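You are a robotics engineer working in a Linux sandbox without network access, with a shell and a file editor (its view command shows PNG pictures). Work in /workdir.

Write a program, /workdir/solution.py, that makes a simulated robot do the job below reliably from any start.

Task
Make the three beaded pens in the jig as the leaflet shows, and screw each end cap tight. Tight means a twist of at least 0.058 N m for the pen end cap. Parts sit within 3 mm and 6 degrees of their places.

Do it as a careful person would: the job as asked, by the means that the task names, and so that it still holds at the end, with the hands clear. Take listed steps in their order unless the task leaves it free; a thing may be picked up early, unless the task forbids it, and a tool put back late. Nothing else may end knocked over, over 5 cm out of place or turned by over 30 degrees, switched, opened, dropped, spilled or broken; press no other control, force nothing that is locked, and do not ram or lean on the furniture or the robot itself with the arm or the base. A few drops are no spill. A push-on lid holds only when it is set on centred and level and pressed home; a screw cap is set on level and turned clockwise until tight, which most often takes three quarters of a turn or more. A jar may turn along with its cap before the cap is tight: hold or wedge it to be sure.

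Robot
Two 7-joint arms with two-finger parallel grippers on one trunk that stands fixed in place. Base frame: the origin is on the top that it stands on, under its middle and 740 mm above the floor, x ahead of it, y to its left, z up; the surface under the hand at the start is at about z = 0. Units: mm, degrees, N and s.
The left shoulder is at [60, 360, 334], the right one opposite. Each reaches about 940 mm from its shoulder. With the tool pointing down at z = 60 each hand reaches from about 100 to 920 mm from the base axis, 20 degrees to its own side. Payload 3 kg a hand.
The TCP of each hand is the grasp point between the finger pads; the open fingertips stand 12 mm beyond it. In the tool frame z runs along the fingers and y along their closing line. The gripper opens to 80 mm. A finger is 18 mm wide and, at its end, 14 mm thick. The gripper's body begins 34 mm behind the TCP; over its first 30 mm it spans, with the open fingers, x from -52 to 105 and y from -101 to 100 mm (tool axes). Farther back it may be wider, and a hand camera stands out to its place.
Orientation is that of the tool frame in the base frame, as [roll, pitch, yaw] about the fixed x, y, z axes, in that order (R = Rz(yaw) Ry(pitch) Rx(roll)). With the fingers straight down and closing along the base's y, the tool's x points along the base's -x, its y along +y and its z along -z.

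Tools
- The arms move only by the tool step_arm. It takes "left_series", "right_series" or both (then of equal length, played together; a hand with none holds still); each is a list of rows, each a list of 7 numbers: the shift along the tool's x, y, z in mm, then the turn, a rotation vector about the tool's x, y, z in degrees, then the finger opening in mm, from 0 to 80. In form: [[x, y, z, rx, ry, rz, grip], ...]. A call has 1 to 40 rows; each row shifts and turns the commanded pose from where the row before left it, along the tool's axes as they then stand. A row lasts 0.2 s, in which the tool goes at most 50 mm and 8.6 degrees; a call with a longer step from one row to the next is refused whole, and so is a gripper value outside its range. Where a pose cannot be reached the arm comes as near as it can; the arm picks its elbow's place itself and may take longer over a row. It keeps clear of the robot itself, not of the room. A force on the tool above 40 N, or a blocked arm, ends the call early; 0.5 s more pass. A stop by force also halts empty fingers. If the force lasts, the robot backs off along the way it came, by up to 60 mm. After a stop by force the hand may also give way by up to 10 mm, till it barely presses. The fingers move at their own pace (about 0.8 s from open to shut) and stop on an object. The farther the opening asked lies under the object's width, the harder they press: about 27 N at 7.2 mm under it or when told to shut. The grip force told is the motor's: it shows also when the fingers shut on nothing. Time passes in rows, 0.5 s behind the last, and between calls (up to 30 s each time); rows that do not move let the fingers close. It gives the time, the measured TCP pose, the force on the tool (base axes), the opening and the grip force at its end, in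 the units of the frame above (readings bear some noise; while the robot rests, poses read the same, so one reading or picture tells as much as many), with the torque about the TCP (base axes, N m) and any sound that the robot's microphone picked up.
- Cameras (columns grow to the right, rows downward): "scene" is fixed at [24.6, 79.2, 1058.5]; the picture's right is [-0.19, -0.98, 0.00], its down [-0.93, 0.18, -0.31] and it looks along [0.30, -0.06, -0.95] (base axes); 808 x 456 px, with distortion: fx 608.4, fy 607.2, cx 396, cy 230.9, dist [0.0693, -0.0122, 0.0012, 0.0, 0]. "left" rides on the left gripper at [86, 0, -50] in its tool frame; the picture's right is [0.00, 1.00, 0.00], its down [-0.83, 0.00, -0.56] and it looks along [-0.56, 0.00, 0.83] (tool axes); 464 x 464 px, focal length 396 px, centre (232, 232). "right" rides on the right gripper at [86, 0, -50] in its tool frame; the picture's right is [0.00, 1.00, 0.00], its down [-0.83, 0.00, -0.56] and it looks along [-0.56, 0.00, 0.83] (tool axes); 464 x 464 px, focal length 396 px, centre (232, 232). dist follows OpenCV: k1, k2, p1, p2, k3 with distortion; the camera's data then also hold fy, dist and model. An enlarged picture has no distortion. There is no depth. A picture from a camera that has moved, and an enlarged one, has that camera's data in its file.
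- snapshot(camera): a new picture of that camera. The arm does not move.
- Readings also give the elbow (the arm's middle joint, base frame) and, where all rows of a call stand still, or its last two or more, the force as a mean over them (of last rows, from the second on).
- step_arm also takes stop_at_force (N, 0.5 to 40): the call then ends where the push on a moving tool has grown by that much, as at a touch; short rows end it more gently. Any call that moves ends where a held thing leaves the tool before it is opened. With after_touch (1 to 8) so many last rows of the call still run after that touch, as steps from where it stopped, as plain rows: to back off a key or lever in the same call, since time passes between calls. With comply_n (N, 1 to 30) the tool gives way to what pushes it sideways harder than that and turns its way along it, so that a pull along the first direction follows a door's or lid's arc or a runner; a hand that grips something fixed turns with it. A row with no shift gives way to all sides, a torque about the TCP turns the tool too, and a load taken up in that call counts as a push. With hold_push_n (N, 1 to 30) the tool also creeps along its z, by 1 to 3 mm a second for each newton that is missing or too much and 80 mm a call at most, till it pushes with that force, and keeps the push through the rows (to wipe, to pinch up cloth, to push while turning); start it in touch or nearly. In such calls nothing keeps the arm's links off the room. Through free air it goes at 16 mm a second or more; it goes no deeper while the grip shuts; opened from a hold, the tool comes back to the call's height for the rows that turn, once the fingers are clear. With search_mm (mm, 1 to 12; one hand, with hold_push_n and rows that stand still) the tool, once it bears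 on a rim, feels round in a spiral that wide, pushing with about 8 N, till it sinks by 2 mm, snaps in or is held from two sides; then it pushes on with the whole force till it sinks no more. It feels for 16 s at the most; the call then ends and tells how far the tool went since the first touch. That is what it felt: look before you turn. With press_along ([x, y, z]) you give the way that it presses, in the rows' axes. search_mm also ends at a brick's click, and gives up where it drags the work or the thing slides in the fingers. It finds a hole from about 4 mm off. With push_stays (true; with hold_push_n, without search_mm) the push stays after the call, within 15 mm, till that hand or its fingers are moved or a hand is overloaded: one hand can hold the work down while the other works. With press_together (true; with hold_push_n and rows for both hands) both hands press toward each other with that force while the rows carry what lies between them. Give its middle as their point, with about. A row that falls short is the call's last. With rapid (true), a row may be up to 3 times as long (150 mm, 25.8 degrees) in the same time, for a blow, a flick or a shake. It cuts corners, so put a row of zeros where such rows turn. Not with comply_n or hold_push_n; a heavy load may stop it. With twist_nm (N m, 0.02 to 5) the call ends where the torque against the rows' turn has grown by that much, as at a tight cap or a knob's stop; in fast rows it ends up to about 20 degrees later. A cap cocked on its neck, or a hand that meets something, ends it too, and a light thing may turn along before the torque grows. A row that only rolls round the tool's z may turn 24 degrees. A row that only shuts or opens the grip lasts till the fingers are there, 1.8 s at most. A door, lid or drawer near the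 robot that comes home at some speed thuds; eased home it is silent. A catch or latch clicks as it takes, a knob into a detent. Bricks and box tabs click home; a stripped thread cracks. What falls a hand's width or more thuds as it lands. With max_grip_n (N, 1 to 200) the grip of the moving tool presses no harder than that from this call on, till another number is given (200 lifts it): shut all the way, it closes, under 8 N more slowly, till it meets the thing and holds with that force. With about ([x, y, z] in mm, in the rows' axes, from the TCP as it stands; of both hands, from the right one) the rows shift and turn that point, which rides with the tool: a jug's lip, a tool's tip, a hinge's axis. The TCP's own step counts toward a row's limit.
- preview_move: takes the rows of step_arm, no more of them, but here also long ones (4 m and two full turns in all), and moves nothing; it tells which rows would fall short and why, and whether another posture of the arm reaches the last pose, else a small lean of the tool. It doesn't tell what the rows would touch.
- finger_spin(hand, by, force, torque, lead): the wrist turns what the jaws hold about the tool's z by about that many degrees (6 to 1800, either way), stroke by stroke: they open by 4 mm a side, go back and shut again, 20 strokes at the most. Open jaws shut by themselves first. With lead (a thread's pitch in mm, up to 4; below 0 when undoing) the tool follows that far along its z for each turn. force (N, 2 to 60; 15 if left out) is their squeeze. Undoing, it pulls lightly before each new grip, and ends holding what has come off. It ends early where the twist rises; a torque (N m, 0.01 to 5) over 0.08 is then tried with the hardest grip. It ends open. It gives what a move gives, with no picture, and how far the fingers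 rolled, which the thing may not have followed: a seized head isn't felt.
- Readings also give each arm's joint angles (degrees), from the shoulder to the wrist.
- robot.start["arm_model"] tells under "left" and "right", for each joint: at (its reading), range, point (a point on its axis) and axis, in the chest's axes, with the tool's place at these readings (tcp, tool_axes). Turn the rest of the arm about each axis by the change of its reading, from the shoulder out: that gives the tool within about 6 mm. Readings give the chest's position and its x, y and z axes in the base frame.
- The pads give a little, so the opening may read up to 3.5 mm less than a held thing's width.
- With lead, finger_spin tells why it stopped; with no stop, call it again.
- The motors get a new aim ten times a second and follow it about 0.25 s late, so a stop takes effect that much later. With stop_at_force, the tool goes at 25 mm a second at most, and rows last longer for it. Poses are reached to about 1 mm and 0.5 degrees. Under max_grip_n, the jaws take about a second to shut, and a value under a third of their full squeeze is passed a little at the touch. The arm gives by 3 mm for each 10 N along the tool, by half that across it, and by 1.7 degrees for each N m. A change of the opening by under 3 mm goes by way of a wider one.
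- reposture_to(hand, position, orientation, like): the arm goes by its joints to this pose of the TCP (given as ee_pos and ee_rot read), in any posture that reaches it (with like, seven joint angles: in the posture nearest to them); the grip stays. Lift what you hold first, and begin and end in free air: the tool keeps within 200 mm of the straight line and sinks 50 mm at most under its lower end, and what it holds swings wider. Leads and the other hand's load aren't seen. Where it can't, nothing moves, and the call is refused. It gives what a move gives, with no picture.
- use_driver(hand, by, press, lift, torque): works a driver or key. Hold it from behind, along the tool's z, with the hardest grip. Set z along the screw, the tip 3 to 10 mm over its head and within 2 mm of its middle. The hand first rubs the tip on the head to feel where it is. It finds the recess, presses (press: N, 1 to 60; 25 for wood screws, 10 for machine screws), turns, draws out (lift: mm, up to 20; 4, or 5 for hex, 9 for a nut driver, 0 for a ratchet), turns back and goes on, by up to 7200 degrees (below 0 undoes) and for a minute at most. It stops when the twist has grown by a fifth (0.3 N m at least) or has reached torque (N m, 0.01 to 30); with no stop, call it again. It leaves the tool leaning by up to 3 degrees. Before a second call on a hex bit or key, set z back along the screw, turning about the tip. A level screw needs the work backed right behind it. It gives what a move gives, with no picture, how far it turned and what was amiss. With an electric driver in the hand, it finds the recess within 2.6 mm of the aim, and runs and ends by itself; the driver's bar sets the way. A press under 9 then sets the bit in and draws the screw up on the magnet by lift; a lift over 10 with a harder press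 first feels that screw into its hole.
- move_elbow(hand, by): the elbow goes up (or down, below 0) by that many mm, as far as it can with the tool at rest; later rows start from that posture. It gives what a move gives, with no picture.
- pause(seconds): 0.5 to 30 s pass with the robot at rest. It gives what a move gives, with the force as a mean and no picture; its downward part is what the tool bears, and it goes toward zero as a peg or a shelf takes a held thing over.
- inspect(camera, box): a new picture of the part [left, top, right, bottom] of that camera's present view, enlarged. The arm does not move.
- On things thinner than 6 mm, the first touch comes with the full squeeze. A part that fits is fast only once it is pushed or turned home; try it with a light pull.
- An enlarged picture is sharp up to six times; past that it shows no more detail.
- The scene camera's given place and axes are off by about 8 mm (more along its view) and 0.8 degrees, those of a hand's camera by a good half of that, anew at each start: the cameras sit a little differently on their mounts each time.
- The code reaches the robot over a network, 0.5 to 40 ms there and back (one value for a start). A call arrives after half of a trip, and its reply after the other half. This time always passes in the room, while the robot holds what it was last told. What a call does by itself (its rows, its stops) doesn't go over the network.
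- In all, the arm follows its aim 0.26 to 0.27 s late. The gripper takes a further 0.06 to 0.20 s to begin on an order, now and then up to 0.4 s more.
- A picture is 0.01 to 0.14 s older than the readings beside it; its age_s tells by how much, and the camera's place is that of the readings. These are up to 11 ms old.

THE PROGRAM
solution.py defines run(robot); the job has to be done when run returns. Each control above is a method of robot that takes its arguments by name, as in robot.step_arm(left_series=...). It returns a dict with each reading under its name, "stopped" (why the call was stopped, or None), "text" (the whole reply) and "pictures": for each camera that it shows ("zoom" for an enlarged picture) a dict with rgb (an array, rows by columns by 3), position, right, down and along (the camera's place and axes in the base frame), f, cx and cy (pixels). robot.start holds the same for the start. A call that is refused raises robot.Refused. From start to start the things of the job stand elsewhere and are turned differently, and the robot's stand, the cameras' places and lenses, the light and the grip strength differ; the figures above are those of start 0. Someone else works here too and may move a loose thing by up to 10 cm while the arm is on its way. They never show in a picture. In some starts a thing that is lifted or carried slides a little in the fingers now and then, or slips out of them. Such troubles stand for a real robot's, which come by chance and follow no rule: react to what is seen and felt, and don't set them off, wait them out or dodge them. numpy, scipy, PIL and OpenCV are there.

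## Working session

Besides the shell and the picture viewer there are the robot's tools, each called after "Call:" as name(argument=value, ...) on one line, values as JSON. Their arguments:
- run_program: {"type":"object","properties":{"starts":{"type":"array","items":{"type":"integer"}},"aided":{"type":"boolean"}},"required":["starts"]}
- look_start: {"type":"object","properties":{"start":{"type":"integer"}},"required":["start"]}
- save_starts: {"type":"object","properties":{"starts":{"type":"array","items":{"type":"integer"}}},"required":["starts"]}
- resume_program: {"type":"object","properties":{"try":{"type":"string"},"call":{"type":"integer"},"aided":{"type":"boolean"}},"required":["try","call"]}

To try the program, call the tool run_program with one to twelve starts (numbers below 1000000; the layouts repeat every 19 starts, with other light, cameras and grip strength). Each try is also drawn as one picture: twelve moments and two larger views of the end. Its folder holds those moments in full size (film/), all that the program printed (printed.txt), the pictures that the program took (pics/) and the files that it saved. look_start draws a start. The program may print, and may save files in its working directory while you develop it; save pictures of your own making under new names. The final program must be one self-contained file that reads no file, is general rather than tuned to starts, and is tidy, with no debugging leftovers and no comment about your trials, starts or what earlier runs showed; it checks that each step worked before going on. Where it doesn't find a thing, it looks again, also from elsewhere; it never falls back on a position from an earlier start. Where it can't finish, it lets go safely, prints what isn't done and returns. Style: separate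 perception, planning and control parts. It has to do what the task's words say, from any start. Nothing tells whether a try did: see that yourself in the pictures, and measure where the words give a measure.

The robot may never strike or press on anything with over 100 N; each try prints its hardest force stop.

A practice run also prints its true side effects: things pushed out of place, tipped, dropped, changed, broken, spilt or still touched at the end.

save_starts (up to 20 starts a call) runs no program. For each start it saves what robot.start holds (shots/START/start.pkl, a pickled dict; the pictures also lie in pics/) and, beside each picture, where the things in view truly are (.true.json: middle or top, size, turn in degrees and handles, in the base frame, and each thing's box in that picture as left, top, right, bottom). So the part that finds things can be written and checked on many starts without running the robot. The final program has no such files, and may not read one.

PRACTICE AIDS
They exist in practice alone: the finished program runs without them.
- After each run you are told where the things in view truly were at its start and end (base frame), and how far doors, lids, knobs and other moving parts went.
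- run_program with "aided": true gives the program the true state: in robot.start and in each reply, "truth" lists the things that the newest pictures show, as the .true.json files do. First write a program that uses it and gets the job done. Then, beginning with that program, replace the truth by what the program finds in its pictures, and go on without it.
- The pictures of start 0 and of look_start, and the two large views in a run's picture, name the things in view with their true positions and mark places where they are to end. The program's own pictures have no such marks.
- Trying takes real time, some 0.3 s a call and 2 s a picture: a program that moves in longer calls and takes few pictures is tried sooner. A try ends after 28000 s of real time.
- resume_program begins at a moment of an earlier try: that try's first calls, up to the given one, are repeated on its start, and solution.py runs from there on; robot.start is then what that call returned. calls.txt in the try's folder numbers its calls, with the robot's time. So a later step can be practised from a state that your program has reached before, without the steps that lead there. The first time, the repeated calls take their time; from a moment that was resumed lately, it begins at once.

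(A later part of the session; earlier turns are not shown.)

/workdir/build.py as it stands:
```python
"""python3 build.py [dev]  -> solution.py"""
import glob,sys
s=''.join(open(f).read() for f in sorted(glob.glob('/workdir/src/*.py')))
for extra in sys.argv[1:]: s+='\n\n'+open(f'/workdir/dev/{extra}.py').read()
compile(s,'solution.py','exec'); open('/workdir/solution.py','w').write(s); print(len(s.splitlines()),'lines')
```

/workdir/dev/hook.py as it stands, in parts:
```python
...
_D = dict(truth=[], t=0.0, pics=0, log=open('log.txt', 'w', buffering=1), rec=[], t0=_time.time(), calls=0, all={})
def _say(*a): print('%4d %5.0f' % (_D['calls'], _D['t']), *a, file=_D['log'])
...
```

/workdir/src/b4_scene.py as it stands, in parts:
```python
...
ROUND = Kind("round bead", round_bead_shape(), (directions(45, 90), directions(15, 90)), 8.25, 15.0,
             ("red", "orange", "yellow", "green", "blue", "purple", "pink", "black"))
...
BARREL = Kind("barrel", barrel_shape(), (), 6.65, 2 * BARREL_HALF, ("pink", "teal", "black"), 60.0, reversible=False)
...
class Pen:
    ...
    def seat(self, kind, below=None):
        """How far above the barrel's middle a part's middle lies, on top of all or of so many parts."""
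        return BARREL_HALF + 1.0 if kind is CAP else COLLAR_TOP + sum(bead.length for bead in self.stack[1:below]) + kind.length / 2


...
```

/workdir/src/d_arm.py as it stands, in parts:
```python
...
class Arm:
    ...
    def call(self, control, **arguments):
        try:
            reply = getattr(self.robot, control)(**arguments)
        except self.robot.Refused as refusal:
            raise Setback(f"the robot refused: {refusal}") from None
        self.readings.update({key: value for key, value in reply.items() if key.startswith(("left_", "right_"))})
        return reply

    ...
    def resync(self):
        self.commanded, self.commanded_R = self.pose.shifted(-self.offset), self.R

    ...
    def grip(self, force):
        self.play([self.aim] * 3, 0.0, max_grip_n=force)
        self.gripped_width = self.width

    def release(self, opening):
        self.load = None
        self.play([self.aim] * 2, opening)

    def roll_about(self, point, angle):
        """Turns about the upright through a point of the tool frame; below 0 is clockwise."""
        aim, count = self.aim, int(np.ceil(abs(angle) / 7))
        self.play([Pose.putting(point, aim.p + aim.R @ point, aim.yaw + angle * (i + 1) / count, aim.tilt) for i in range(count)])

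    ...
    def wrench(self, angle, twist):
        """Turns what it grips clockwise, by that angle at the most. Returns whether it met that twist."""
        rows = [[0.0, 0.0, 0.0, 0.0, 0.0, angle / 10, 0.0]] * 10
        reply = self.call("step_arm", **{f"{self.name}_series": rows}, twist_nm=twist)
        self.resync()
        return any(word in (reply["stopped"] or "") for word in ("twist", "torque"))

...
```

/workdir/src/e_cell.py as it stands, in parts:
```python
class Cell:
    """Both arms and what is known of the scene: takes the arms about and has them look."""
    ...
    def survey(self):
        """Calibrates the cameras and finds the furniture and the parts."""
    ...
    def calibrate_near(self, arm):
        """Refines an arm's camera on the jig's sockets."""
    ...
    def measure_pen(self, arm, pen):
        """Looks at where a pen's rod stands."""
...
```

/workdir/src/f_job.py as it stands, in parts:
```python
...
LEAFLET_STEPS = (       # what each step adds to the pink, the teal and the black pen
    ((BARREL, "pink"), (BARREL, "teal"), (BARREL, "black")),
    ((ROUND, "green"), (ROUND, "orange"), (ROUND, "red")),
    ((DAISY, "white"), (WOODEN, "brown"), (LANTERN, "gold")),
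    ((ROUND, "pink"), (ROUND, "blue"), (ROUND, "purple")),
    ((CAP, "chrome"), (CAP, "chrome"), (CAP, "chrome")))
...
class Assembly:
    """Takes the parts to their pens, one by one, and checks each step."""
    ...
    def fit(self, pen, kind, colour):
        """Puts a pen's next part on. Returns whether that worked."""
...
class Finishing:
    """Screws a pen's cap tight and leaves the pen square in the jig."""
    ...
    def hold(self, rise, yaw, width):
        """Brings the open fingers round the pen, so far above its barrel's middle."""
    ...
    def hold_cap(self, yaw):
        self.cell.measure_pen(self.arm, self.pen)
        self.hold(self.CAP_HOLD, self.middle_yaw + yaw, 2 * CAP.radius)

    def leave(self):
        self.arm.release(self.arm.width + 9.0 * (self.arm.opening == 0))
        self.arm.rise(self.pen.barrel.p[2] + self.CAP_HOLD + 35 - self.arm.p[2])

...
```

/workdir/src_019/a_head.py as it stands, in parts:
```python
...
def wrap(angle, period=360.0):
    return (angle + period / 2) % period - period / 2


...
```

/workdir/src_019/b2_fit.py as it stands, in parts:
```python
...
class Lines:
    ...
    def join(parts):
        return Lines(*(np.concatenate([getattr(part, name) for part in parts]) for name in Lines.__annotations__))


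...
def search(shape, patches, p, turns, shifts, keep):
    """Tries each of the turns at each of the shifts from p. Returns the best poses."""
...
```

```bash
cd /workdir && for r in 022 023 024 025; do echo "== $r"; cut -c1-150 runs/${r}_start11/log.txt | sed 's/J-90 //; s/beads  //' | awk 'NR>22 || "'$r'"!="022"' | head -60; done | cut -c1-135 | head -170
```

```text
== 022
683 open B28(-2) t0 z81 rel 173 cz151 hand 112 z154.3 w20.0 F[0.0, -0.3, -0.3]
692 fast 4 16 0.05 m 0.067 B13(-17) t0 z81 rel 173 cz151 hand 96 z154.2 w12.1 F[-0.8, -0.1, 2.7]
693 open B17(-13) t0 z81 rel 173 cz151 hand 96 z153.0 w20.2 F[-1.0, -1.1, -0.4]
702 fast 8 16 0.05 m 0.036 B14(-16) t0 z81 rel 173 cz151 hand 80 z153.3 w11.9 F[0.8, -0.8, -0.8]
703 open B19(-11) t0 z81 rel 173 cz151 hand 80 z153.2 w20.2 F[-0.4, 0.3, -0.7]
712 fast 16 16 0.1 m 0.066 B13(-17) t0 z81 rel 173 cz151 hand 71 z153.2 w12.1 F[-0.6, -1.5, -0.6]
713 open B19(-11) t0 z81 rel 173 cz151 hand 71 z153.1 w20.0 F[-0.5, 0.8, 0.3]
721 fast 20 20 0.02 m 0.016 B21(-9) t0 z81 rel 173 cz151 hand 71 z153.1 w12.1 F[0.2, 0.5, 1.1]
722 open B23(-7) t0 z81 rel 173 cz151 hand 71 z153.0 w20.0 F[-0.3, 0.2, 1.1]
730 fast 24 24 0.03 m 0.002 B23(-7) t0 z81 rel 173 cz151 hand 71 z153.0 w12.0 F[-0.4, -0.4, -1.0]
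732 open B23(-7) t0 z81 rel 173 cz151 hand 71 z153.0 w20.1 F[-0.3, 0.2, 0.4]
740 fast 24 24 0.0 m 0.016 B23(-7) t0 z81 rel 173 cz151 hand 71 z153.0 w12.3 F[-0.9, -0.3, 0.1]
741 open B23(-7) t0 z81 rel 173 cz151 hand 71 z152.9 w20.3 F[0.5, -0.4, 0.1]
756 false triggers 0.03 0 B23(-7) t0 z81 rel 173 cz151 hand 71 z153.5 w20.3 F[0.5, 0.1, -0.4]
772 false triggers 0.04 0 B23(-7) t0 z81 rel 173 cz151 hand 71 z153.9 w20.3 F[0.6, 0.4, 0.1]
787 false triggers 0.05 0 B23(-7) t0 z81 rel 173 cz151 hand 71 z153.3 w20.3 F[-0.7, -0.5, 0.6]
802 false triggers 0.06 0 B23(-7) t0 z81 rel 173 cz151 hand 71 z153.0 w20.3 F[0.2, -0.1, 0.3]
818 false triggers 0.07 0 B23(-7) t0 z81 rel 173 cz151 hand 71 z153.7 w20.3 F[0.5, -0.6, 0.0]
== 023
481 start B21(-9) t0 z81 rel 86 cz153 hand 38 z154.7 w22.5 F[0.4, -0.1, 0.4]
550 spin 1440 20 0.04 -> 439.0 11 None B22(-8) t0 z81 rel 11 cz152 hand -39 z152.6 w20.1 F[0.5, -0.3, -0.2]
558 g35 p0 l0 v2 T0.06 no  28 B21(-9) t0 z81 rel -16 cz152 hand -178 z154.6 w12.1 F[-0.9, 0.3, 0.3]
564 g35 p0 l0 v2 T0.06 no  28 B21(-9) t0 z81 rel -43 cz152 hand -178 z154.4 w12.0 F[0.1, -0.7, -0.1]
571 g35 p0 l0 v2 T0.065 no  28 B21(-9) t0 z82 rel -69 cz153 hand -178 z154.8 w12.2 F[-0.2, 0.3, 0.3]
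576 g35 p0 l0 v7 T0.065 no  28 B22(-8) t0 z81 rel -95 cz152 hand -178 z154.6 w11.7 F[0.2, -0.2, 0.6]
584 g35 p8 l0 v2 T0.065 no  28 B22(-8) t0 z81 rel -122 cz152 hand -178 z154.2 w12.0 F[0.8, 0.0, 6.9]
593 g35 p0 l3 v2 T0.065 no  28 B25(-5) t2 z81 rel -152 cz152 hand -178 z151.0 w12.4 F[-1.1, 1.8, 0.0]
602 g35 p8 l4 v2 T0.065 no  28 B25(-5) t1 z81 rel -179 cz151 hand -178 z154.1 w12.2 F[-1.1, 1.7, 9.0]
610 g18 p0 l0 v2 T0.065 no  28 B23(-7) t1 z81 rel 156 cz152 hand -178 z150.8 w12.5 F[1.0, 0.7, 0.0]
615 g18 p0 l0 v7 T0.065 no  28 B22(-8) t0 z81 rel 133 cz152 hand -178 z154.1 w12.2 F[-0.4, -0.3, -0.9]
622 g18 p6 l0 v4 T0.065 no  28 B23(-7) t0 z81 rel 106 cz151 hand -178 z154.5 w12.3 F[1.6, -0.1, 5.4]
629 g18 p0 l3 v4 T0.065 no  28 B24(-6) t1 z82 rel 79 cz153 hand -178 z152.0 w12.8 F[-0.1, 1.6, -0.9]
637 g18 p6 l4 v4 T0.065 no  28 B27(-3) t1 z81 rel 52 cz151 hand -178 z154.1 w12.4 F[-1.0, -0.1, 5.1]
== 024
481 start B21(-9) t0 z81 rel 86 cz153 hand 38 z154.7 w22.5 F[0.4, -0.1, 0.4]
532 spin 900 20 0.08 -> 900.0 6 None B22(-8) t0 z81 rel -91 cz151 hand -142 z153.4 w20.2 F[0.5, -0.3, -0.2]
556 spin 360 20 0.05 -> 94.0 3 the twist at the wrist rose to the torque asked for B22(-8) t0 z81 rel 173 cz151 hand -9 z152.6 w20.2 F[
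561 g35 p0 l0 v2 T0.06 HIT 4 B18(-12) t0 z81 rel 173 cz151 hand -154 z154.6 w11.9 F[0.0, -0.5, -0.2]
566 g35 p0 l0 v2 T0.06 HIT 2 B17(-13) t0 z81 rel 173 cz151 hand -153 z154.5 w11.8 F[-0.4, -0.4, 0.2]
570 g35 p0 l0 v2 T0.065 HIT 3 B16(-14) t0 z81 rel 173 cz151 hand -153 z154.4 w12.0 F[0.7, -0.5, -0.5]
575 g35 p0 l0 v2 T0.075 HIT 5 B18(-12) t0 z81 rel 173 cz151 hand -155 z155.5 w11.9 F[0.8, 0.3, 0.7]
580 g35 p0 l0 v2 T0.085 HIT 4 B15(-15) t0 z81 rel 173 cz151 hand -154 z154.3 w11.5 F[0.2, 1.4, -0.2]
586 g35 p0 l0 v2 T0.1 HIT 9 B14(-16) t0 z81 rel 172 cz152 hand -159 z155.0 w11.5 F[1.0, -0.8, -1.1]
590 g35 p0 l0 v7 T0.065 HIT 15 B16(-14) t0 z81 rel 173 cz151 hand -165 z154.6 w12.4 F[-0.8, 0.3, 0.7]
595 g35 p0 l0 v7 T0.075 HIT 10 B17(-13) t0 z81 rel 172 cz151 hand -160 z154.6 w12.1 F[1.1, 0.4, 0.3]
599 g35 p0 l0 v7 T0.085 HIT 7 B15(-15) t0 z81 rel 173 cz151 hand -157 z154.5 w12.0 F[0.4, -0.1, -0.3]
604 g35 p0 l0 v7 T0.1 HIT 8 B16(-14) t0 z81 rel 173 cz151 hand -158 z154.3 w12.0 F[0.6, 0.0, -0.2]
610 g35 p8 l0 v2 T0.065 HIT 3 B19(-11) t0 z81 rel 173 cz151 hand -153 z155.1 w11.9 F[-0.2, -1.3, 1.6]
615 g35 p8 l0 v2 T0.075 HIT 3 B18(-12) t1 z81 rel 173 cz151 hand -153 z154.9 w12.0 F[-1.1, 0.0, 0.2]
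621 g35 p8 l0 v2 T0.085 HIT 5 B18(-12) t0 z81 rel 173 cz151 hand -155 z154.7 w12.1 F[0.3, -0.6, 0.4]
627 g35 p8 l0 v2 T0.1 HIT 3 B16(-14) t0 z81 rel 173 cz151 hand -154 z154.5 w12.0 F[0.5, -0.5, 0.9]
634 g35 p0 l3 v2 T0.065 HIT 8 B17(-13) t1 z81 rel 172 cz151 hand -158 z154.5 w12.4 F[-0.1, 1.8, 0.6]
640 g35 p0 l3 v2 T0.075 HIT 7 B19(-11) t1 z81 rel 172 cz151 hand -157 z154.3 w12.1 F[-0.6, 0.8, 0.9]
647 g35 p0 l3 v2 T0.085 HIT 11 B15(-15) t1 z81 rel 173 cz151 hand -161 z154.1 w12.4 F[-0.3, 0.4, -0.4]
654 g35 p0 l3 v2 T0.1 HIT 10 B15(-15) t1 z81 rel 173 cz151 hand -160 z155.0 w12.3 F[0.3, 1.9, 1.3]
661 g35 p8 l4 v2 T0.065 HIT 4 B21(-9) t2 z81 rel 172 cz151 hand -154 z154.3 w11.9 F[0.2, 0.8, 1.2]
668 g35 p8 l4 v2 T0.075 HIT 4 B21(-9) t2 z81 rel 173 cz151 hand -154 z154.6 w12.2 F[-0.2, 1.3, 1.3]
676 g35 p8 l4 v2 T0.085 HIT 8 B17(-13) t1 z81 rel 173 cz151 hand -158 z154.3 w12.0 F[-0.4, 1.3, 1.4]
684 g35 p8 l4 v2 T0.1 HIT 7 B17(-13) t2 z81 rel 172 cz151 hand -157 z154.3 w12.1 F[-1.2, 2.0, -0.7]
688 g18 p0 l0 v2 T0.065 HIT 6 B18(-12) t0 z81 rel 173 cz151 hand -156 z155.3 w12.2 F[-0.2, -0.5, -1.1]
693 g18 p0 l0 v2 T0.075 HIT 4 B17(-13) t0 z81 rel 173 cz151 hand -153 z154.9 w12.3 F[0.1, 0.1, 0.6]
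701 g18 p0 l0 v2 T0.085 HIT 14 B13(-17) t0 z81 rel 173 cz151 hand -164 z154.2 w12.6 F[-0.1, 0.3, 0.3]
710 g18 p0 l0 v2 T0.1 no  28 B12(-18) t0 z81 rel 172 cz151 hand -178 z154.6 w12.5 F[0.6, -0.9, -0.2]
715 g18 p0 l0 v7 T0.065 HIT 7 B22(-8) t0 z81 rel 172 cz151 hand -157 z154.1 w12.3 F[0.3, 0.7, -0.9]
720 g18 p0 l0 v7 T0.075 HIT 7 B21(-9) t0 z81 rel 173 cz151 hand -157 z155.5 w12.6 F[0.3, -0.3, -0.5]
725 g18 p0 l0 v7 T0.085 HIT 9 B21(-9) t0 z81 rel 172 cz151 hand -159 z154.1 w12.4 F[0.8, -0.3, -0.6]
730 g18 p0 l0 v7 T0.1 HIT 11 B19(-11) t0 z81 rel 172 cz151 hand -161 z155.2 w12.6 F[-0.7, -1.0, 1.1]
736 g18 p6 l0 v4 T0.065 HIT 4 B21(-9) t1 z81 rel 172 cz151 hand -154 z154.9 w12.3 F[-0.3, 0.1, 0.9]
742 g18 p6 l0 v4 T0.075 HIT 5 B20(-10) t0 z81 rel 173 cz151 hand -156 z154.0 w12.4 F[0.0, 0.2, 1.0]
751 g18 p6 l0 v4 T0.085 no  28 B16(-14) t1 z81 rel 172 cz151 hand -178 z152.9 w12.7 F[0.0, -2.0, 6.5]
757 g18 p0 l3 v4 T0.065 HIT 6 B18(-12) t1 z81 rel 173 cz151 hand -156 z151.7 w12.2 F[0.5, 1.6, -0.6]
764 g18 p0 l3 v4 T0.075 HIT 9 B23(-7) t2 z81 rel 173 cz151 hand -159 z155.2 w12.4 F[0.9, 1.2, 0.4]
772 g18 p0 l3 v4 T0.085 no  28 B15(-15) t2 z81 rel 173 cz151 hand -178 z154.3 w12.5 F[-0.8, 3.1, 0.3]
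781 g18 p6 l4 v4 T0.065 no  28 B18(-12) t2 z81 rel 173 cz151 hand -178 z153.2 w12.5 F[-0.2, 2.5, 4.8]
== 025
481 start B21(-9) t0 z81 rel 86 cz153 hand 38 z154.7 w22.5 F[0.4, -0.1, 0.4]
534 spin 945 20 0.08 -> 945.0 6 None B22(-8) t0 z81 rel -135 cz151 hand 173 z153.1 w20.1 F[0.5, -0.3, -0.2]
540 g20 p0 l0 v3 T0.03 no  24 B22(-8) t1 z81 rel -159 cz151 hand -174 z154.3 w12.3 F[0.1, -0.3, -0.4]
545 g20 p0 l0 v3 T0.03 HIT 9 B21(-9) t0 z81 rel -166 cz151 hand -159 z154.2 w12.4 F[0.2, 0.2, 0.0]
551 g20 p0 l0 v3 T0.04 HIT 6 B20(-10) t0 z81 rel -170 cz151 hand -156 z154.1 w12.6 F[-1.0, 0.4, 1.0]
555 g20 p0 l0 v3 T0.04 HIT 3 B21(-9) t0 z81 rel -173 cz151 hand -153 z154.9 w12.5 F[-1.0, -0.5, 0.1]
560 g20 p0 l0 v3 T0.05 HIT 4 B20(-10) t0 z81 rel -175 cz151 hand -154 z154.9 w12.2 F[-1.2, 0.6, -1.3]
565 g20 p0 l0 v3 T0.05 HIT 4 B21(-9) t0 z81 rel -177 cz151 hand -154 z154.7 w12.5 F[0.4, 0.2, 0.5]
570 g20 p0 l0 v3 T0.06 HIT 4 B20(-10) t0 z81 rel -180 cz151 hand -154 z154.6 w12.5 F[-0.2, -0.2, 0.2]
574 g20 p0 l0 v3 T0.06 HIT 4 B19(-11) t0 z81 rel 178 cz151 hand -155 z154.4 w12.3 F[-1.2, -0.1, -0.1]
581 g20 p0 l0 v3 T0.07 HIT 13 B14(-16) t0 z81 rel 173 cz151 hand -163 z154.2 w12.4 F[0.2, 0.1, -0.3]
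586 g20 p0 l0 v3 T0.07 HIT 8 B18(-12) t0 z81 rel 173 cz151 hand -158 z154.2 w12.5 F[-0.6, 0.1, 0.7]
593 g20 p0 l0 v3 T0.08 HIT 18 B13(-17) t0 z81 rel 173 cz151 hand -168 z154.5 w12.7 F[0.2, -0.6, -0.4]
599 g20 p0 l0 v3 T0.08 HIT 6 B19(-11) t0 z81 rel 173 cz151 hand -155 z154.4 w12.4 F[-0.2, 0.7, 0.5]
604 g20 p0 l0 v3 T0.09 HIT 10 B18(-12) t0 z81 rel 173 cz151 hand -160 z154.3 w12.9 F[-0.3, 0.5, -0.3]
612 g20 p0 l0 v3 T0.09 no  24 B9(-21) t0 z81 rel 172 cz151 hand -174 z154.6 w12.5 F[-0.1, 0.0, -0.1]
618 g20 p0 l0 v3 T0.1 HIT 15 B14(-16) t0 z81 rel 172 cz151 hand -165 z154.6 w12.4 F[0.2, 0.1, 0.6]
625 g20 p0 l0 v3 T0.1 no  24 B11(-19) t0 z81 rel 173 cz151 hand -174 z154.1 w12.2 F[-0.9, 0.2, 1.0]
628 open B23(-7) t0 z81 rel 173 cz151 hand -150 z154.0 w20.8 F[-0.4, 0.5, 0.6]
630 light B23(-7) t0 z81 rel 173 cz151 hand -150 z154.0 w12.6 F[-0.6, -1.0, 0.2]
631 touch True B21(-9) t1 z81 rel 172 cz152 hand -153 z154.7 w12.6 F[-0.7, -0.5, 1.1]
632 back B29(-1) t1 z81 rel 173 cz151 hand -144 z154.5 w12.6 F[-0.6, -0.5, 0.1]
633 open B29(-1) t0 z81 rel 173 cz151 hand -144 z154.4 w20.5 F[0.7, 0.0, -0.3]
635 open B29(-1) t0 z81 rel 173 cz151 hand -150 z154.3 w20.5 F[0.2, -0.2, 0.0]
637 light B29(-1) t0 z81 rel 173 cz151 hand -150 z154.2 w12.6 F[0.7, 0.3, 0.2]
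640 touch True B20(-10) t0 z81 rel 173 cz151 hand -159 z154.6 w12.6 F[0.3, 0.2, -0.3]
641 back B29(-1) t0 z81 rel 173 cz151 hand -150 z154.2 w12.6 F[0.6, 0.3, -0.1]
642 open B29(-1) t0 z81 rel 173 cz151 hand -150 z154.2 w19.6 F[0.7, -1.0, -0.1]
644 open B29(-1) t0 z81 rel 173 cz151 hand -150 z154.2 w19.6 F[0.1, -0.5, 0.8]
646 light B29(-1) t0 z81 rel 173 cz151 hand -150 z154.2 w12.7 F[0.9, -0.2, 0.2]
648 touch True B21(-9) t0 z82 rel 173 cz152 hand -158 z155.0 w12.7 F[0.3, -0.2, 0.8]
649 back B30(0) t1 z82 rel 173 cz152 hand -149 z155.0 w12.7 F[0.9, 0.1, -0.4]
650 open B30(0) t0 z81 rel 173 cz151 hand -149 z154.9 w19.6 F[-0.1, 0.6, -0.1]
652 open B30(0) t0 z81 rel 173 cz151 hand -150 z154.6 w19.6 F[0.2, 0.1, 0.3]
654 light B30(0) t0 z81 rel 173 cz151 hand -150 z154.5 w12.5 F[0.0, 0.8, 1.0]
656 touch True B21(-9) t0 z81 rel 172 cz151 hand -159 z154.8 w12.5 F[0.8, -0.2, 0.8]
658 back B29(-1) t0 z81 rel 173 cz151 hand -150 z154.7 w12.5 F[-0.1, 0.4, 0.3]
660 open B29(-1) t0 z81 rel 173 cz151 hand -150 z154.6 w21.9 F[0.0, -0.8, 0.1]
```

```bash
cd /workdir && cat > dev/rel3.py <<'EOF'
import re,sys,glob
import numpy as np
V=lambda s: np.array(s.split(),float)
for d in sorted(glob.glob(f'/workdir/runs/{sys.argv[1]}_start*')):
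    line=''; capy=None; by=None; started=False; tot=0
    for l in list(open(d+'/log.txt'))+['========']:
        if '========' in l:
            if line: print(d[-2:],tot,line)
            line=''; started='end cap' in l; n=0; tot=0
        if not started: continue
        m=re.search(r'measure_barrel.*lean ([\d.]+).*tip \[(.*?)\].*yaw (-?\d+) tilt',l)
        if m: by=int(m[3]); tip=V(m[2])
        m=re.search(r'measure_load.*at \[(.*?)\] axis \[(.*?)\].*<end cap.*yaw (-?\d+) tilt (\d+)',l)
        if m: capy=int(m[3]); at=V(m[1]); tl=m[4]
        m=re.search(r'enter goal \[(.*?)\] yaw (-?\d+) tilt (-?\d+)',l)
        if m: base=capy-by; line=f' tilt {m[3]:>3} captilt {tl} at {at}'
        m=re.search(r'enter -> True \[(.*?)\] F (.*)',l)
        if m: line+=f' dz {V(m[1])[2]:.1f} Fz {m[2].split()[-1]}'
        m=re.search(r'measure_seat.*end cap.*over (-?[\d.]+) <end cap err \[(.*?)\] yaw (-?\d+) tilt (\d+)',l)
        if m: line+=f' over {m[1]} t{m[4]}'
        m=re.search(r'hold -> \[(.*?)\] yaw (-?\d+)',l)
        if m and not n: n=1; line+=f' hold {V(m[1])[2]}'
        m=re.search(r' spin (-?[\d.]+) (\d+) \[(.*?)\]',l)
        if m and 'finger_spin' not in l: line+=f' spin{float(m[1]):.0f}/{m[2]} z{V(m[3])[2]}'
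        m=re.search(r'(screw_down) ->.*barrel z[\d.]+ y(-?\d+).*end cap z([\d.]+) y(-?\d+)',l)
        if m:
            mm=re.search(r'(pink|teal|lack) barrel z[\d.]+ y(-?\d+)',l); rel=int(m[4])-int(mm[2])
            tot=(base-rel-1000)%360+1000; line+=' '+mm[1]+' beads '+' '.join(re.findall(r'bead z(\d+)',l))
EOF
python3 dev/rel3.py 026 | sort -k2,2n
```

```text
62 0  tilt   0 captilt 0 at [ 0.4 -0.1  5.9] dz 0.2 Fz 1.3] over 0.4 t2 hold 156.4 spin937/11 z153.9 spin170/6 z153.5 over -2.6 t0 over 5.4 t0 over 6.3 t0
60 1085  tilt  24 captilt 1 at [-3.4  0.   7.4] dz -0.3 Fz 0.1] over 1.0 t1 hold 156.9 spin1050/8 z153.0 spin54/2 z152.6 over -1.2 t0 lack beads 99 118 136
58 1086  tilt   0 captilt 0 at [0.3 0.1 7.4] dz 0.3 Fz 0.6] over 0.0 t2 hold 157.1 spin860/9 z156.4 spin141/4 z156.1 over -0.8 t0 lack beads 99 118 136
64 1086  tilt -12 captilt 0 at [ 1.9 -0.   7.7] dz -0.4 Fz 0.7] over -0.4 t0 hold 157.0 spin1123/8 z156.7 over -1.0 t0 lack beads 99 118 136
66 1087  tilt   0 captilt 0 at [ 0.7 -0.1  7. ] dz 0.3 Fz -0.4] over 1.2 t0 hold 156.8 spin998/8 z154.1 over -1.1 t0 teal beads 99 118 136
57 1088  tilt   0 captilt 0 at [ 0.7 -0.2  5.9] dz -0.2 Fz 1.1] over 1.5 t0 hold 156.9 spin981/8 z154.2 spin32/2 z153.8 over -0.6 t0 pink beads 99 118 136
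60 1090  tilt   0 captilt 0 at [-0.  -0.2  6. ] dz 0.2 Fz 0.2] over 2.4 t0 hold 156.7 spin982/7 z155.7 over 1.0 t0 teal beads 99 118 136
61 1091  tilt   0 captilt 0 at [-1.2 -0.   6.1] dz -0.4 Fz 0.2] over 0.6 t0 hold 157.5 spin981/8 z154.8 spin11/2 z154.3 over -1.1 t0 teal beads 99 118 136
59 1094  tilt   0 captilt 0 at [ 1.2 -0.   6.3] dz 0.6 Fz -0.4] over 1.6 t0 hold 156.4 spin982/11 z155.3 over -0.0 t0 pink beads 99 118 136
63 1095  tilt -12 captilt 1 at [ 2.3 -0.2  7.4] dz -0.1 Fz 0.8] over -0.2 t1 hold 155.5 spin1096/8 z154.6 over 0.5 t0 pink beads 99 118 136
65 1095  tilt   0 captilt 0 at [ 0.4 -0.2  5.9] dz 0.1 Fz 0.1] over 0.4 t0 hold 155.9 spin989/9 z155.0 over -0.8 t0 pink beads 99 118 136
65 1095  tilt -12 captilt 1 at [ 1.9 -0.2  6.5] dz 0.1 Fz -0.7] over 4.1 t1 hold 156.8 spin789/9 z155.9 spin293/4 z154.9 over 0.9 t0 teal beads 99 118 136
57 1097  tilt   0 captilt 0 at [-0.5 -0.1  6.6] dz -0.6 Fz 1.4] over 0.4 t0 hold 156.3 spin991/8 z155.0 over -0.6 t0 teal beads 99 118 136
61 1100  tilt   0 captilt 0 at [ 0.8 -0.   5.3] dz 0.2 Fz -0.1] over 1.0 t0 hold 157.8 spin997/8 z154.5 over -0.8 t0 pink beads 99 118 136
59 1114  tilt   0 captilt 0 at [ 0.8 -0.   5.4] dz 0.3 Fz 0.5] over 1.2 t0 hold 156.5 spin559/10 z154.8 spin447/5 z153.8 over -1.1 t0 teal beads 99 118 136
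60 1117  tilt   0 captilt 0 at [ 0.6 -0.1  6.7] dz 0.3 Fz 1.2] over 2.7 t1 hold 155.6 spin1056/8 z154.1 over -0.1 t0 pink beads 99 118 136
66 1148  tilt   0 captilt 0 at [-0.  -0.2  6.2] dz 0.7 Fz 0.2] over 1.2 t0 hold 157.4 spin790/9 z155.3 spin260/6 z154.6 over -0.8 t0 lack beads 99 118 136
63 1165  tilt   0 captilt 1 at [-0.1 -0.1  5.8] dz 0.1 Fz 1.6] over 1.4 t0 hold 155.8 spin1070/9 z153.5 over -0.6 t0 teal beads 99 118 136
64 1212  tilt  35 captilt 0 at [-4.9 -0.   7.9] dz 0.0 Fz 1.1] over 1.9 t0 hold 156.5 spin860/9 z153.7 spin371/7 z153.1 over -0.2 t0 pink beads 99 118 136
65 1239  tilt   0 captilt 0 at [ 0.  -0.2  5.2] dz 0.2 Fz 0.6] over 1.7 t0 hold 157.4 spin859/11 z154.7 spin316/6 z153.2 over -0.7 t0 lack beads 99 118 136
57 1248  tilt   0 captilt 0 at [0.9 0.1 6. ] dz 0.6 Fz 1.0] over 2.3 t0 hold 156.2 spin981/8 z154.2 spin191/4 z152.9 over -0.7 t0 lack beads 99 118 136
62 1250  tilt  12 captilt 0 at [-2.1  0.   7.3] dz -0.3 Fz 0.7] over 1.1 t0 hold 155.7 spin860/9 z154.2 spin421/9 z154.0 over 0.0 t0 teal beads 99 118 136
59 1254  tilt   0 captilt 0 at [0.2 0.  6.2] dz -0.7 Fz 0.3] over 0.2 t0 hold 156.0 spin860/9 z153.7 spin321/6 z152.8 over 0.1 t0 lack beads 99 118 136
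63 1266  tilt   0 captilt 0 at [-0.8  0.1  5.7] dz 0.7 Fz 0.8] over 0.7 t0 hold 157.3 spin767/10 z154.1 spin414/11 z153.4 over -0.4 t0 lack beads 99 118 136
61 1328  tilt   0 captilt 0 at [ 0.  -0.1  4.3] dz 0.4 Fz 0.9] over 0.9 t0 hold 156.4 spin748/9 z154.4 spin488/7 z153.9 over -0.2 t0 lack beads 99 118 136
58 1331  tilt   0 captilt 0 at [1.1 0.1 5.1] dz 0.8 Fz 1.8] over 1.9 t0 hold 156.6 spin1167/8 z154.1 spin76/3 z153.7 over -1.4 t0 pink beads 99 118 136
62 1348  tilt   0 captilt 0 at [-1.1 -0.1  5.8] dz 0.8 Fz 0.1] over 2.0 t0 hold 156.3 spin1040/8 z154.3 spin216/6 z153.6 over -0.8 t0 pink beads 99 118 136
```

```bash
cd /workdir && cat > dev/xp1.py <<'EOF'
def _state(pen):
    T = sorted([t for t in _D['last'] if np.linalg.norm((t['centre'] - pen.barrel.p)[:2]) < 9 and 'jig' not in t['name']], key=lambda t: t['centre'][2])
    B = next((t for t in T if 'pen barrel' in t['name']), None); C = next((t for t in T if 'cap' in t['name']), None)
    if not B or not C: return None, str([t['name'] for t in T])
    return C['yaw'] - B['yaw'], f"B{B['yaw']:.0f} t{B['tilt']} z{B['centre'][2]:.0f} cz{C['centre'][2]:.0f} ct{C['tilt']} beads " + ' '.join(f"{wrap(t['yaw'] - B['yaw']):.0f}" for t in T if 'bead' in t['name'])
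def _xrun(robot):
    cell = Cell(robot); assembly = Assembly(cell)
    cell.survey()
    for arm in cell.arms[::-1]: cell.calibrate_near(arm)
    pens = sorted(cell.scene.pens, key=lambda pen: BARREL.colours.index(pen.colour)); k = 2; pen = pens[k]
    for step in LEAFLET_STEPS:
        if not assembly.fit(pen, *step[k]): return
    fin = Finishing(cell, pen); arm = fin.arm; fin.hold_cap(120.0)
    rel, _ = _state(pen); tot = [0.0, rel]
    def note(what, expect):
        rel, s = _state(pen)
        if rel is not None:
            tot[0] += expect + wrap(tot[1] - rel - expect); tot[1] = rel
        _say('XP', what, f"tot {tot[0]:.0f}", s, arm.p, 'w', arm.width)
    note('start', 0)
    def spin(by, force, torque, lead):
        r = arm.call('finger_spin', hand=arm.name, by=by, force=force, torque=torque, lead=lead); arm.resync(); arm.opening = arm.width
        note(f"spin {by} -> {r['fingers rolled']}/{r['strokes']} {(r['stopped'] or '')[:40]}", r['fingers rolled'] * (np.sign(by) if r['fingers rolled'] > 0 else 1)); return r
    for i in range(16):
        if spin(120, 20.0, 0.05, 0.7)['stopped']: break
    fin.leave(); fin.hold_cap(70.0); note('rehold', 0)
    for T in (0.072, 0.072, 0.09, 0.09):
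        arm.grip(200.0); hit = arm.wrench(22.0, T); note(f'wrench {T} {hit}', 0); arm.roll_about(np.zeros(3), 6.0); arm.release(22.0)
    fin.leave(); note('left', 0)
    cell.measure_pen(arm, pen)
    fin.hold(pen.seat(ROUND, 3) + 6.0, fin.middle_yaw + 30, 17.0)
    for T in (0.02, 0.04):
        arm.grip(15.0); hit = arm.wrench(30.0, T); note(f'top bead {T} {hit}', 0); arm.release(26.0)
    fin.leave(); fin.hold_cap(-100.0); note('rehold', 0)
    for by in [-60] + [-300] * 3 + [-40] * 12:
        r = spin(by, 25.0, 0.08, -0.7)
        if r['stopped'] and 'twist' not in r['stopped']: break
_run = _xrun
EOF
python3 build.py hook xp1
```

```text
2396 lines
```

Call:
run_program(starts=[57,59,61,62,63,65], aided=true)

```text
start 57: the program ran to its end; ended at 1134 s after 543 calls; force stops 0; side effects: none; picture: runs/027_start57/film.png
truly, at the start (base frame, mm): pen beading jig middle [335.0, 10.0, 24.0], turned -90.0 degrees; pink pen barrel middle [380.0, -225.0, 77.0], turned -90.0 degrees; round green bead middle [211.0, 199.0, 7.0], turned 166.0 degrees; daisy bead middle [447.0, 333.0, 11.0], turned -155.0 degrees; round pink bead middle [189.0, 296.0, 7.0], turned -101.0 degrees; teal pen barrel middle [380.0, -285.0, 77.0], turned -90.0 degrees; round orange bead middle [220.0, 130.0, 7.0], turned 119.0 degrees; wooden barrel bead middle [195.0, -9.0, 11.0], turned 16.0 degrees; round blue bead middle [344.0, 284.0, 15.0], turned -63.0 degrees; black pen barrel middle [380.0, -165.0, 77.0], turned -90.0 degrees; round red bead middle [390.0, 422.0, 7.0], turned 56.0 degrees; gold lantern bead middle [213.0, 395.0, 11.0], turned -13.0 degrees; round purple bead middle [416.0, 111.0, 7.0], turned -123.0 degrees; pen end cap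 middle [260.0, 2.0, 8.0], turned -157.0 degrees; pen end cap middle [205.0, -112.0, 8.0], turned 154.0 degrees; pen end cap middle [460.0, -444.0, 8.0], turned 122.0 degrees
truly, at the end (base frame, mm): pen beading jig middle [335.0, 10.0, 24.0], turned -90.0 degrees; pink pen barrel middle [380.0, -225.0, 77.0], turned -90.0 degrees; round green bead middle [211.0, 199.0, 7.0], turned 166.0 degrees; daisy bead middle [447.0, 333.0, 11.0], turned -155.0 degrees; round pink bead middle [189.0, 296.0, 7.0], turned -101.0 degrees; teal pen barrel middle [380.0, -285.0, 77.0], turned -90.0 degrees; round blue bead middle [344.0, 284.0, 15.0], turned -63.0 degrees; black pen barrel middle [343.0, -50.0, 81.0], turned 38.0 degrees; round red bead middle [342.0, -50.0, 99.0], turned 9.0 degrees; gold lantern bead middle [344.0, -51.0, 118.0], turned -147.0 degrees; round purple bead middle [343.0, -50.0, 136.0], turned 49.0 degrees; pen end cap middle [260.0, 2.0, 8.0], turned -157.0 degrees; pen end cap middle [343.0, -50.0, 151.0], turned 157.0 degrees; pen end cap middle [460.0, -444.0, 8.0], turned 122.0 degrees; pen barrel board middle [335.0, -225.0, 19.0], turned -90.0 degrees; beaded pen leaflet middle [571.0, -14.0, 133.0], turned -89.0 degrees

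start 59: the program ran to its end; ended at 1141 s after 570 calls; force stops 0; side effects: none; picture: runs/027_start59/film.png
truly, at the start (base frame, mm): pen beading jig middle [239.0, -44.0, 24.0], turned 103.0 degrees; pink pen barrel middle [380.0, -275.0, 77.0], turned -90.0 degrees; round green bead middle [292.0, 343.0, 7.0], turned 24.0 degrees; daisy bead middle [198.0, 188.0, 11.0], turned -161.0 degrees; round pink bead middle [339.0, -41.0, 7.0], turned -174.0 degrees; teal pen barrel middle [380.0, -335.0, 77.0], turned -90.0 degrees; round orange bead middle [196.0, 289.0, 7.0], turned -39.0 degrees; wooden barrel bead middle [209.0, 134.0, 11.0], turned 65.0 degrees; round blue bead middle [424.0, -6.0, 7.0], turned -27.0 degrees; black pen barrel middle [380.0, -215.0, 77.0], turned -90.0 degrees; round red bead middle [239.0, 377.0, 7.0], turned -77.0 degrees; gold lantern bead middle [180.0, 242.0, 11.0], turned -114.0 degrees; round purple bead middle [373.0, 251.0, 15.0], turned 62.0 degrees; pen end cap middle [396.0, -81.0, 8.0], turned -123.0 degrees; pen end cap middle [304.0, -253.0, 16.0], turned 103.0 degrees; pen end cap middle [534.0, -363.0, 8.0], turned 38.0 degrees
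truly, at the end (base frame, mm): pen beading jig middle [239.0, -44.0, 24.0], turned 103.0 degrees; pink pen barrel middle [380.0, -274.0, 77.0], turned -90.0 degrees; round green bead middle [292.0, 343.0, 7.0], turned 24.0 degrees; daisy bead middle [198.0, 188.0, 11.0], turned -161.0 degrees; teal pen barrel middle [380.0, -334.0, 77.0], turned -90.0 degrees; round orange bead middle [196.0, 289.0, 7.0], turned -39.0 degrees; wooden barrel bead middle [209.0, 134.0, 11.0], turned 65.0 degrees; round blue bead middle [424.0, -6.0, 7.0], turned -27.0 degrees; black pen barrel middle [217.0, 13.0, 81.0], turned 111.0 degrees; round red bead middle [218.0, 12.0, 99.0], turned -22.0 degrees; gold lantern bead middle [217.0, 13.0, 118.0], turned -29.0 degrees; round purple bead middle [217.0, 13.0, 136.0], turned 59.0 degrees; pen end cap middle [396.0, -81.0, 8.0], turned -123.0 degrees; pen end cap middle [217.0, 13.0, 151.0], turned -144.0 degrees; round black bead middle [275.0, 187.0, 20.0], turned -90.0 degrees; bead peg board middle [335.0, 215.0, 13.0], turned -90.0 degrees

start 61: the program ran to its end; ended at 902 s after 507 calls; force stops 0; side effects: pen end0 is still touched; picture: runs/027_start61/film.png
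truly, at the start (base frame, mm): pen beading jig middle [279.0, 71.0, 24.0], turned 93.0 degrees; pink pen barrel middle [380.0, -175.0, 77.0], turned -90.0 degrees; round green bead middle [392.0, 273.0, 15.0], turned -45.0 degrees; daisy bead middle [204.0, 165.0, 11.0], turned 27.0 degrees; round pink bead middle [361.0, 482.0, 7.0], turned -42.0 degrees; teal pen barrel middle [380.0, -235.0, 77.0], turned -90.0 degrees; round orange bead middle [483.0, 337.0, 8.0], turned -171.0 degrees; wooden barrel bead middle [203.0, 71.0, 11.0], turned -53.0 degrees; round blue bead middle [304.0, 497.0, 7.0], turned -73.0 degrees; black pen barrel middle [380.0, -115.0, 77.0], turned -90.0 degrees; round red bead middle [261.0, 382.0, 16.0], turned -115.0 degrees; gold lantern bead middle [339.0, 345.0, 19.0], turned 107.0 degrees; round purple bead middle [216.0, 273.0, 8.0], turned 72.0 degrees; pen end cap middle [181.0, -43.0, 8.0], turned 48.0 degrees; pen end cap middle [276.0, -114.0, 16.0], turned 87.0 degrees; pen end cap middle [387.0, -296.0, 8.0], turned 38.0 degrees
truly, at the end (base frame, mm): pen beading jig middle [279.0, 71.0, 24.0], turned 93.0 degrees; round green bead middle [392.0, 273.0, 15.0], turned -45.0 degrees; daisy bead middle [204.0, 165.0, 11.0], turned 27.0 degrees; round pink bead middle [361.0, 482.0, 7.0], turned -42.0 degrees; teal pen barrel middle [380.0, -235.0, 77.0], turned -90.0 degrees; round orange bead middle [483.0, 337.0, 8.0], turned -171.0 degrees; wooden barrel bead middle [203.0, 71.0, 11.0], turned -53.0 degrees; round blue bead middle [304.0, 497.0, 7.0], turned -73.0 degrees; black pen barrel middle [268.0, 131.0, 86.0], turned 40.0 degrees; round red bead middle [268.0, 131.0, 105.0], turned 116.0 degrees; gold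 lantern bead middle [268.0, 131.0, 123.0], turned 43.0 degrees; round purple bead middle [268.0, 131.0, 141.0], turned -136.0 degrees; pen end cap middle [269.0, 131.0, 157.0], turned -30.0 degrees; pen end cap middle [276.0, -114.0, 16.0], turned 87.0 degrees; pen end cap middle [387.0, -296.0, 8.0], turned 38.0 degrees; round black bead middle [271.0, 305.0, 20.0], turned -91.0 degrees

start 62: the program ran to its end; ended at 1117 s after 527 calls; force stops 0; side effects: none; picture: runs/027_start62/film.png
truly, at the start (base frame, mm): pen beading jig middle [335.0, 10.0, 24.0], turned -90.0 degrees; pink pen barrel middle [380.0, -225.0, 77.0], turned -90.0 degrees; round green bead middle [248.0, -27.0, 7.0], turned 118.0 degrees; daisy bead middle [238.0, 286.0, 19.0], turned -65.0 degrees; round pink bead middle [182.0, -54.0, 7.0], turned -166.0 degrees; teal pen barrel middle [380.0, -285.0, 77.0], turned -90.0 degrees; round orange bead middle [206.0, 38.0, 7.0], turned 170.0 degrees; wooden barrel bead middle [214.0, 209.0, 11.0], turned -97.0 degrees; round blue bead middle [413.0, 91.0, 7.0], turned 40.0 degrees; black pen barrel middle [380.0, -165.0, 77.0], turned -90.0 degrees; round red bead middle [266.0, 194.0, 15.0], turned 92.0 degrees; gold lantern bead middle [312.0, 185.0, 19.0], turned 146.0 degrees; round purple bead middle [195.0, 116.0, 7.0], turned -87.0 degrees; pen end cap middle [255.0, 10.0, 8.0], turned 58.0 degrees; pen end cap middle [353.0, -365.0, 8.0], turned 111.0 degrees; pen end cap middle [491.0, -317.0, 8.0], turned -68.0 degrees
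truly, at the end (base frame, mm): pen beading jig middle [335.0, 10.0, 24.0], turned -90.0 degrees; round green bead middle [248.0, -27.0, 7.0], turned 118.0 degrees; daisy bead middle [238.0, 286.0, 19.0], turned -65.0 degrees; round pink bead middle [182.0, -54.0, 7.0], turned -166.0 degrees; round orange bead middle [206.0, 38.0, 7.0], turned 170.0 degrees; wooden barrel bead middle [214.0, 209.0, 11.0], turned -97.0 degrees; round blue bead middle [413.0, 91.0, 7.0], turned 40.0 degrees; black pen barrel middle [343.0, -50.0, 81.0], turned -82.0 degrees; round red bead middle [344.0, -49.0, 99.0], turned 46.0 degrees; gold lantern bead middle [343.0, -51.0, 118.0], turned -39.0 degrees; round purple bead middle [343.0, -50.0, 136.0], turned -103.0 degrees; pen end cap middle [255.0, 10.0, 8.0], turned 58.0 degrees; pen end cap middle [353.0, -365.0, 8.0], turned 111.0 degrees; pen end cap middle [343.0, -50.0, 151.0], turned -145.0 degrees; beaded pen leaflet middle [550.0, 31.0, 133.0], turned -91.0 degrees; pen barrel board middle [335.0, -225.0, 19.0], turned -90.0 degrees

start 63: the program ran to its end; ended at 898 s after 530 calls; force stops 0; side effects: pen end1 is still touched; picture: runs/027_start63/film.png
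truly, at the start (base frame, mm): pen beading jig middle [335.0, -40.0, 24.0], turned -90.0 degrees; pink pen barrel middle [380.0, -275.0, 77.0], turned -90.0 degrees; round green bead middle [477.0, 289.0, 7.0], turned -118.0 degrees; daisy bead middle [224.0, 118.0, 19.0], turned -169.0 degrees; round pink bead middle [407.0, -74.0, 7.0], turned 145.0 degrees; teal pen barrel middle [380.0, -335.0, 77.0], turned -90.0 degrees; round orange bead middle [401.0, 226.0, 15.0], turned -115.0 degrees; wooden barrel bead middle [303.0, 238.0, 19.0], turned -29.0 degrees; round blue bead middle [403.0, 11.0, 7.0], turned -125.0 degrees; black pen barrel middle [380.0, -215.0, 77.0], turned -90.0 degrees; round red bead middle [223.0, 310.0, 15.0], turned -69.0 degrees; gold lantern bead middle [306.0, 369.0, 11.0], turned 83.0 degrees; round purple bead middle [237.0, -8.0, 7.0], turned 86.0 degrees; pen end cap middle [332.0, -238.0, 16.0], turned 143.0 degrees; pen end cap middle [202.0, -314.0, 8.0], turned 88.0 degrees; pen end cap middle [456.0, -402.0, 8.0], turned -7.0 degrees
truly, at the end (base frame, mm): pen beading jig middle [335.0, -40.0, 24.0], turned -90.0 degrees; pink pen barrel middle [380.0, -275.0, 77.0], turned -90.0 degrees; round green bead middle [477.0, 289.0, 7.0], turned -118.0 degrees; daisy bead middle [224.0, 118.0, 19.0], turned -169.0 degrees; round pink bead middle [407.0, -74.0, 7.0], turned 145.0 degrees; teal pen barrel middle [380.0, -335.0, 77.0], turned -90.0 degrees; round orange bead middle [401.0, 226.0, 15.0], turned -115.0 degrees; wooden barrel bead middle [303.0, 238.0, 19.0], turned -29.0 degrees; round blue bead middle [403.0, 11.0, 7.0], turned -125.0 degrees; black pen barrel middle [343.0, -100.0, 86.0], turned 156.0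 degrees; round red bead middle [343.0, -99.0, 104.0], turned -126.0 degrees; gold lantern bead middle [343.0, -100.0, 123.0], turned 38.0 degrees; round purple bead middle [342.0, -100.0, 141.0], turned 3.0 degrees; pen end cap middle [332.0, -238.0, 16.0], turned 143.0 degrees; pen end cap middle [342.0, -100.0, 156.0], turned -18.0 degrees; pen end cap middle [456.0, -402.0, 8.0], turned -7.0 degrees

start 65: the program ran to its end; ended at 1022 s after 793 calls; force stops 0; side effects: none; picture: runs/027_start65/film.png
truly, at the start (base frame, mm): pen beading jig middle [281.0, -36.0, 24.0], turned 98.0 degrees; pink pen barrel middle [380.0, -275.0, 77.0], turned -90.0 degrees; round green bead middle [296.0, 101.0, 15.0], turned 18.0 degrees; daisy bead middle [247.0, 69.0, 11.0], turned -83.0 degrees; round pink bead middle [378.0, -61.0, 7.0], turned -71.0 degrees; teal pen barrel middle [380.0, -335.0, 77.0], turned -90.0 degrees; round orange bead middle [220.0, 170.0, 7.0], turned -130.0 degrees; wooden barrel bead middle [219.0, 329.0, 11.0], turned -3.0 degrees; round blue bead middle [397.0, 379.0, 8.0], turned 7.0 degrees; black pen barrel middle [380.0, -215.0, 77.0], turned -90.0 degrees; round red bead middle [199.0, 46.0, 7.0], turned -155.0 degrees; gold lantern bead middle [329.0, 395.0, 11.0], turned 2.0 degrees; round purple bead middle [191.0, -31.0, 7.0], turned -22.0 degrees; pen end cap middle [362.0, -120.0, 8.0], turned -72.0 degrees; pen end cap middle [191.0, -281.0, 8.0], turned -152.0 degrees; pen end cap middle [324.0, -351.0, 16.0], turned 16.0 degrees
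truly, at the end (base frame, mm): pen beading jig middle [281.0, -36.0, 24.0], turned 98.0 degrees; pink pen barrel middle [380.0, -275.0, 77.0], turned -90.0 degrees; round green bead middle [296.0, 101.0, 15.0], turned 18.0 degrees; daisy bead middle [247.0, 69.0, 11.0], turned -83.0 degrees; round pink bead middle [378.0, -61.0, 7.0], turned -71.0 degrees; teal pen barrel middle [380.0, -335.0, 77.0], turned -90.0 degrees; round orange bead middle [220.0, 170.0, 7.0], turned -130.0 degrees; wooden barrel bead middle [219.0, 329.0, 11.0], turned -3.0 degrees; round blue bead middle [397.0, 379.0, 8.0], turned 7.0 degrees; black pen barrel middle [298.0, 9.0, 35.0], turned -118.0 degrees; round red bead middle [199.0, 46.0, 7.0], turned -155.0 degrees; gold lantern bead middle [329.0, 395.0, 11.0], turned 2.0 degrees; round purple bead middle [191.0, -31.0, 7.0], turned -22.0 degrees; pen end cap middle [362.0, -120.0, 8.0], turned -72.0 degrees; round black bead middle [275.0, 187.0, 20.0], turned -90.0 degrees; bead peg board middle [335.0, 215.0, 13.0], turned -90.0 degrees
```

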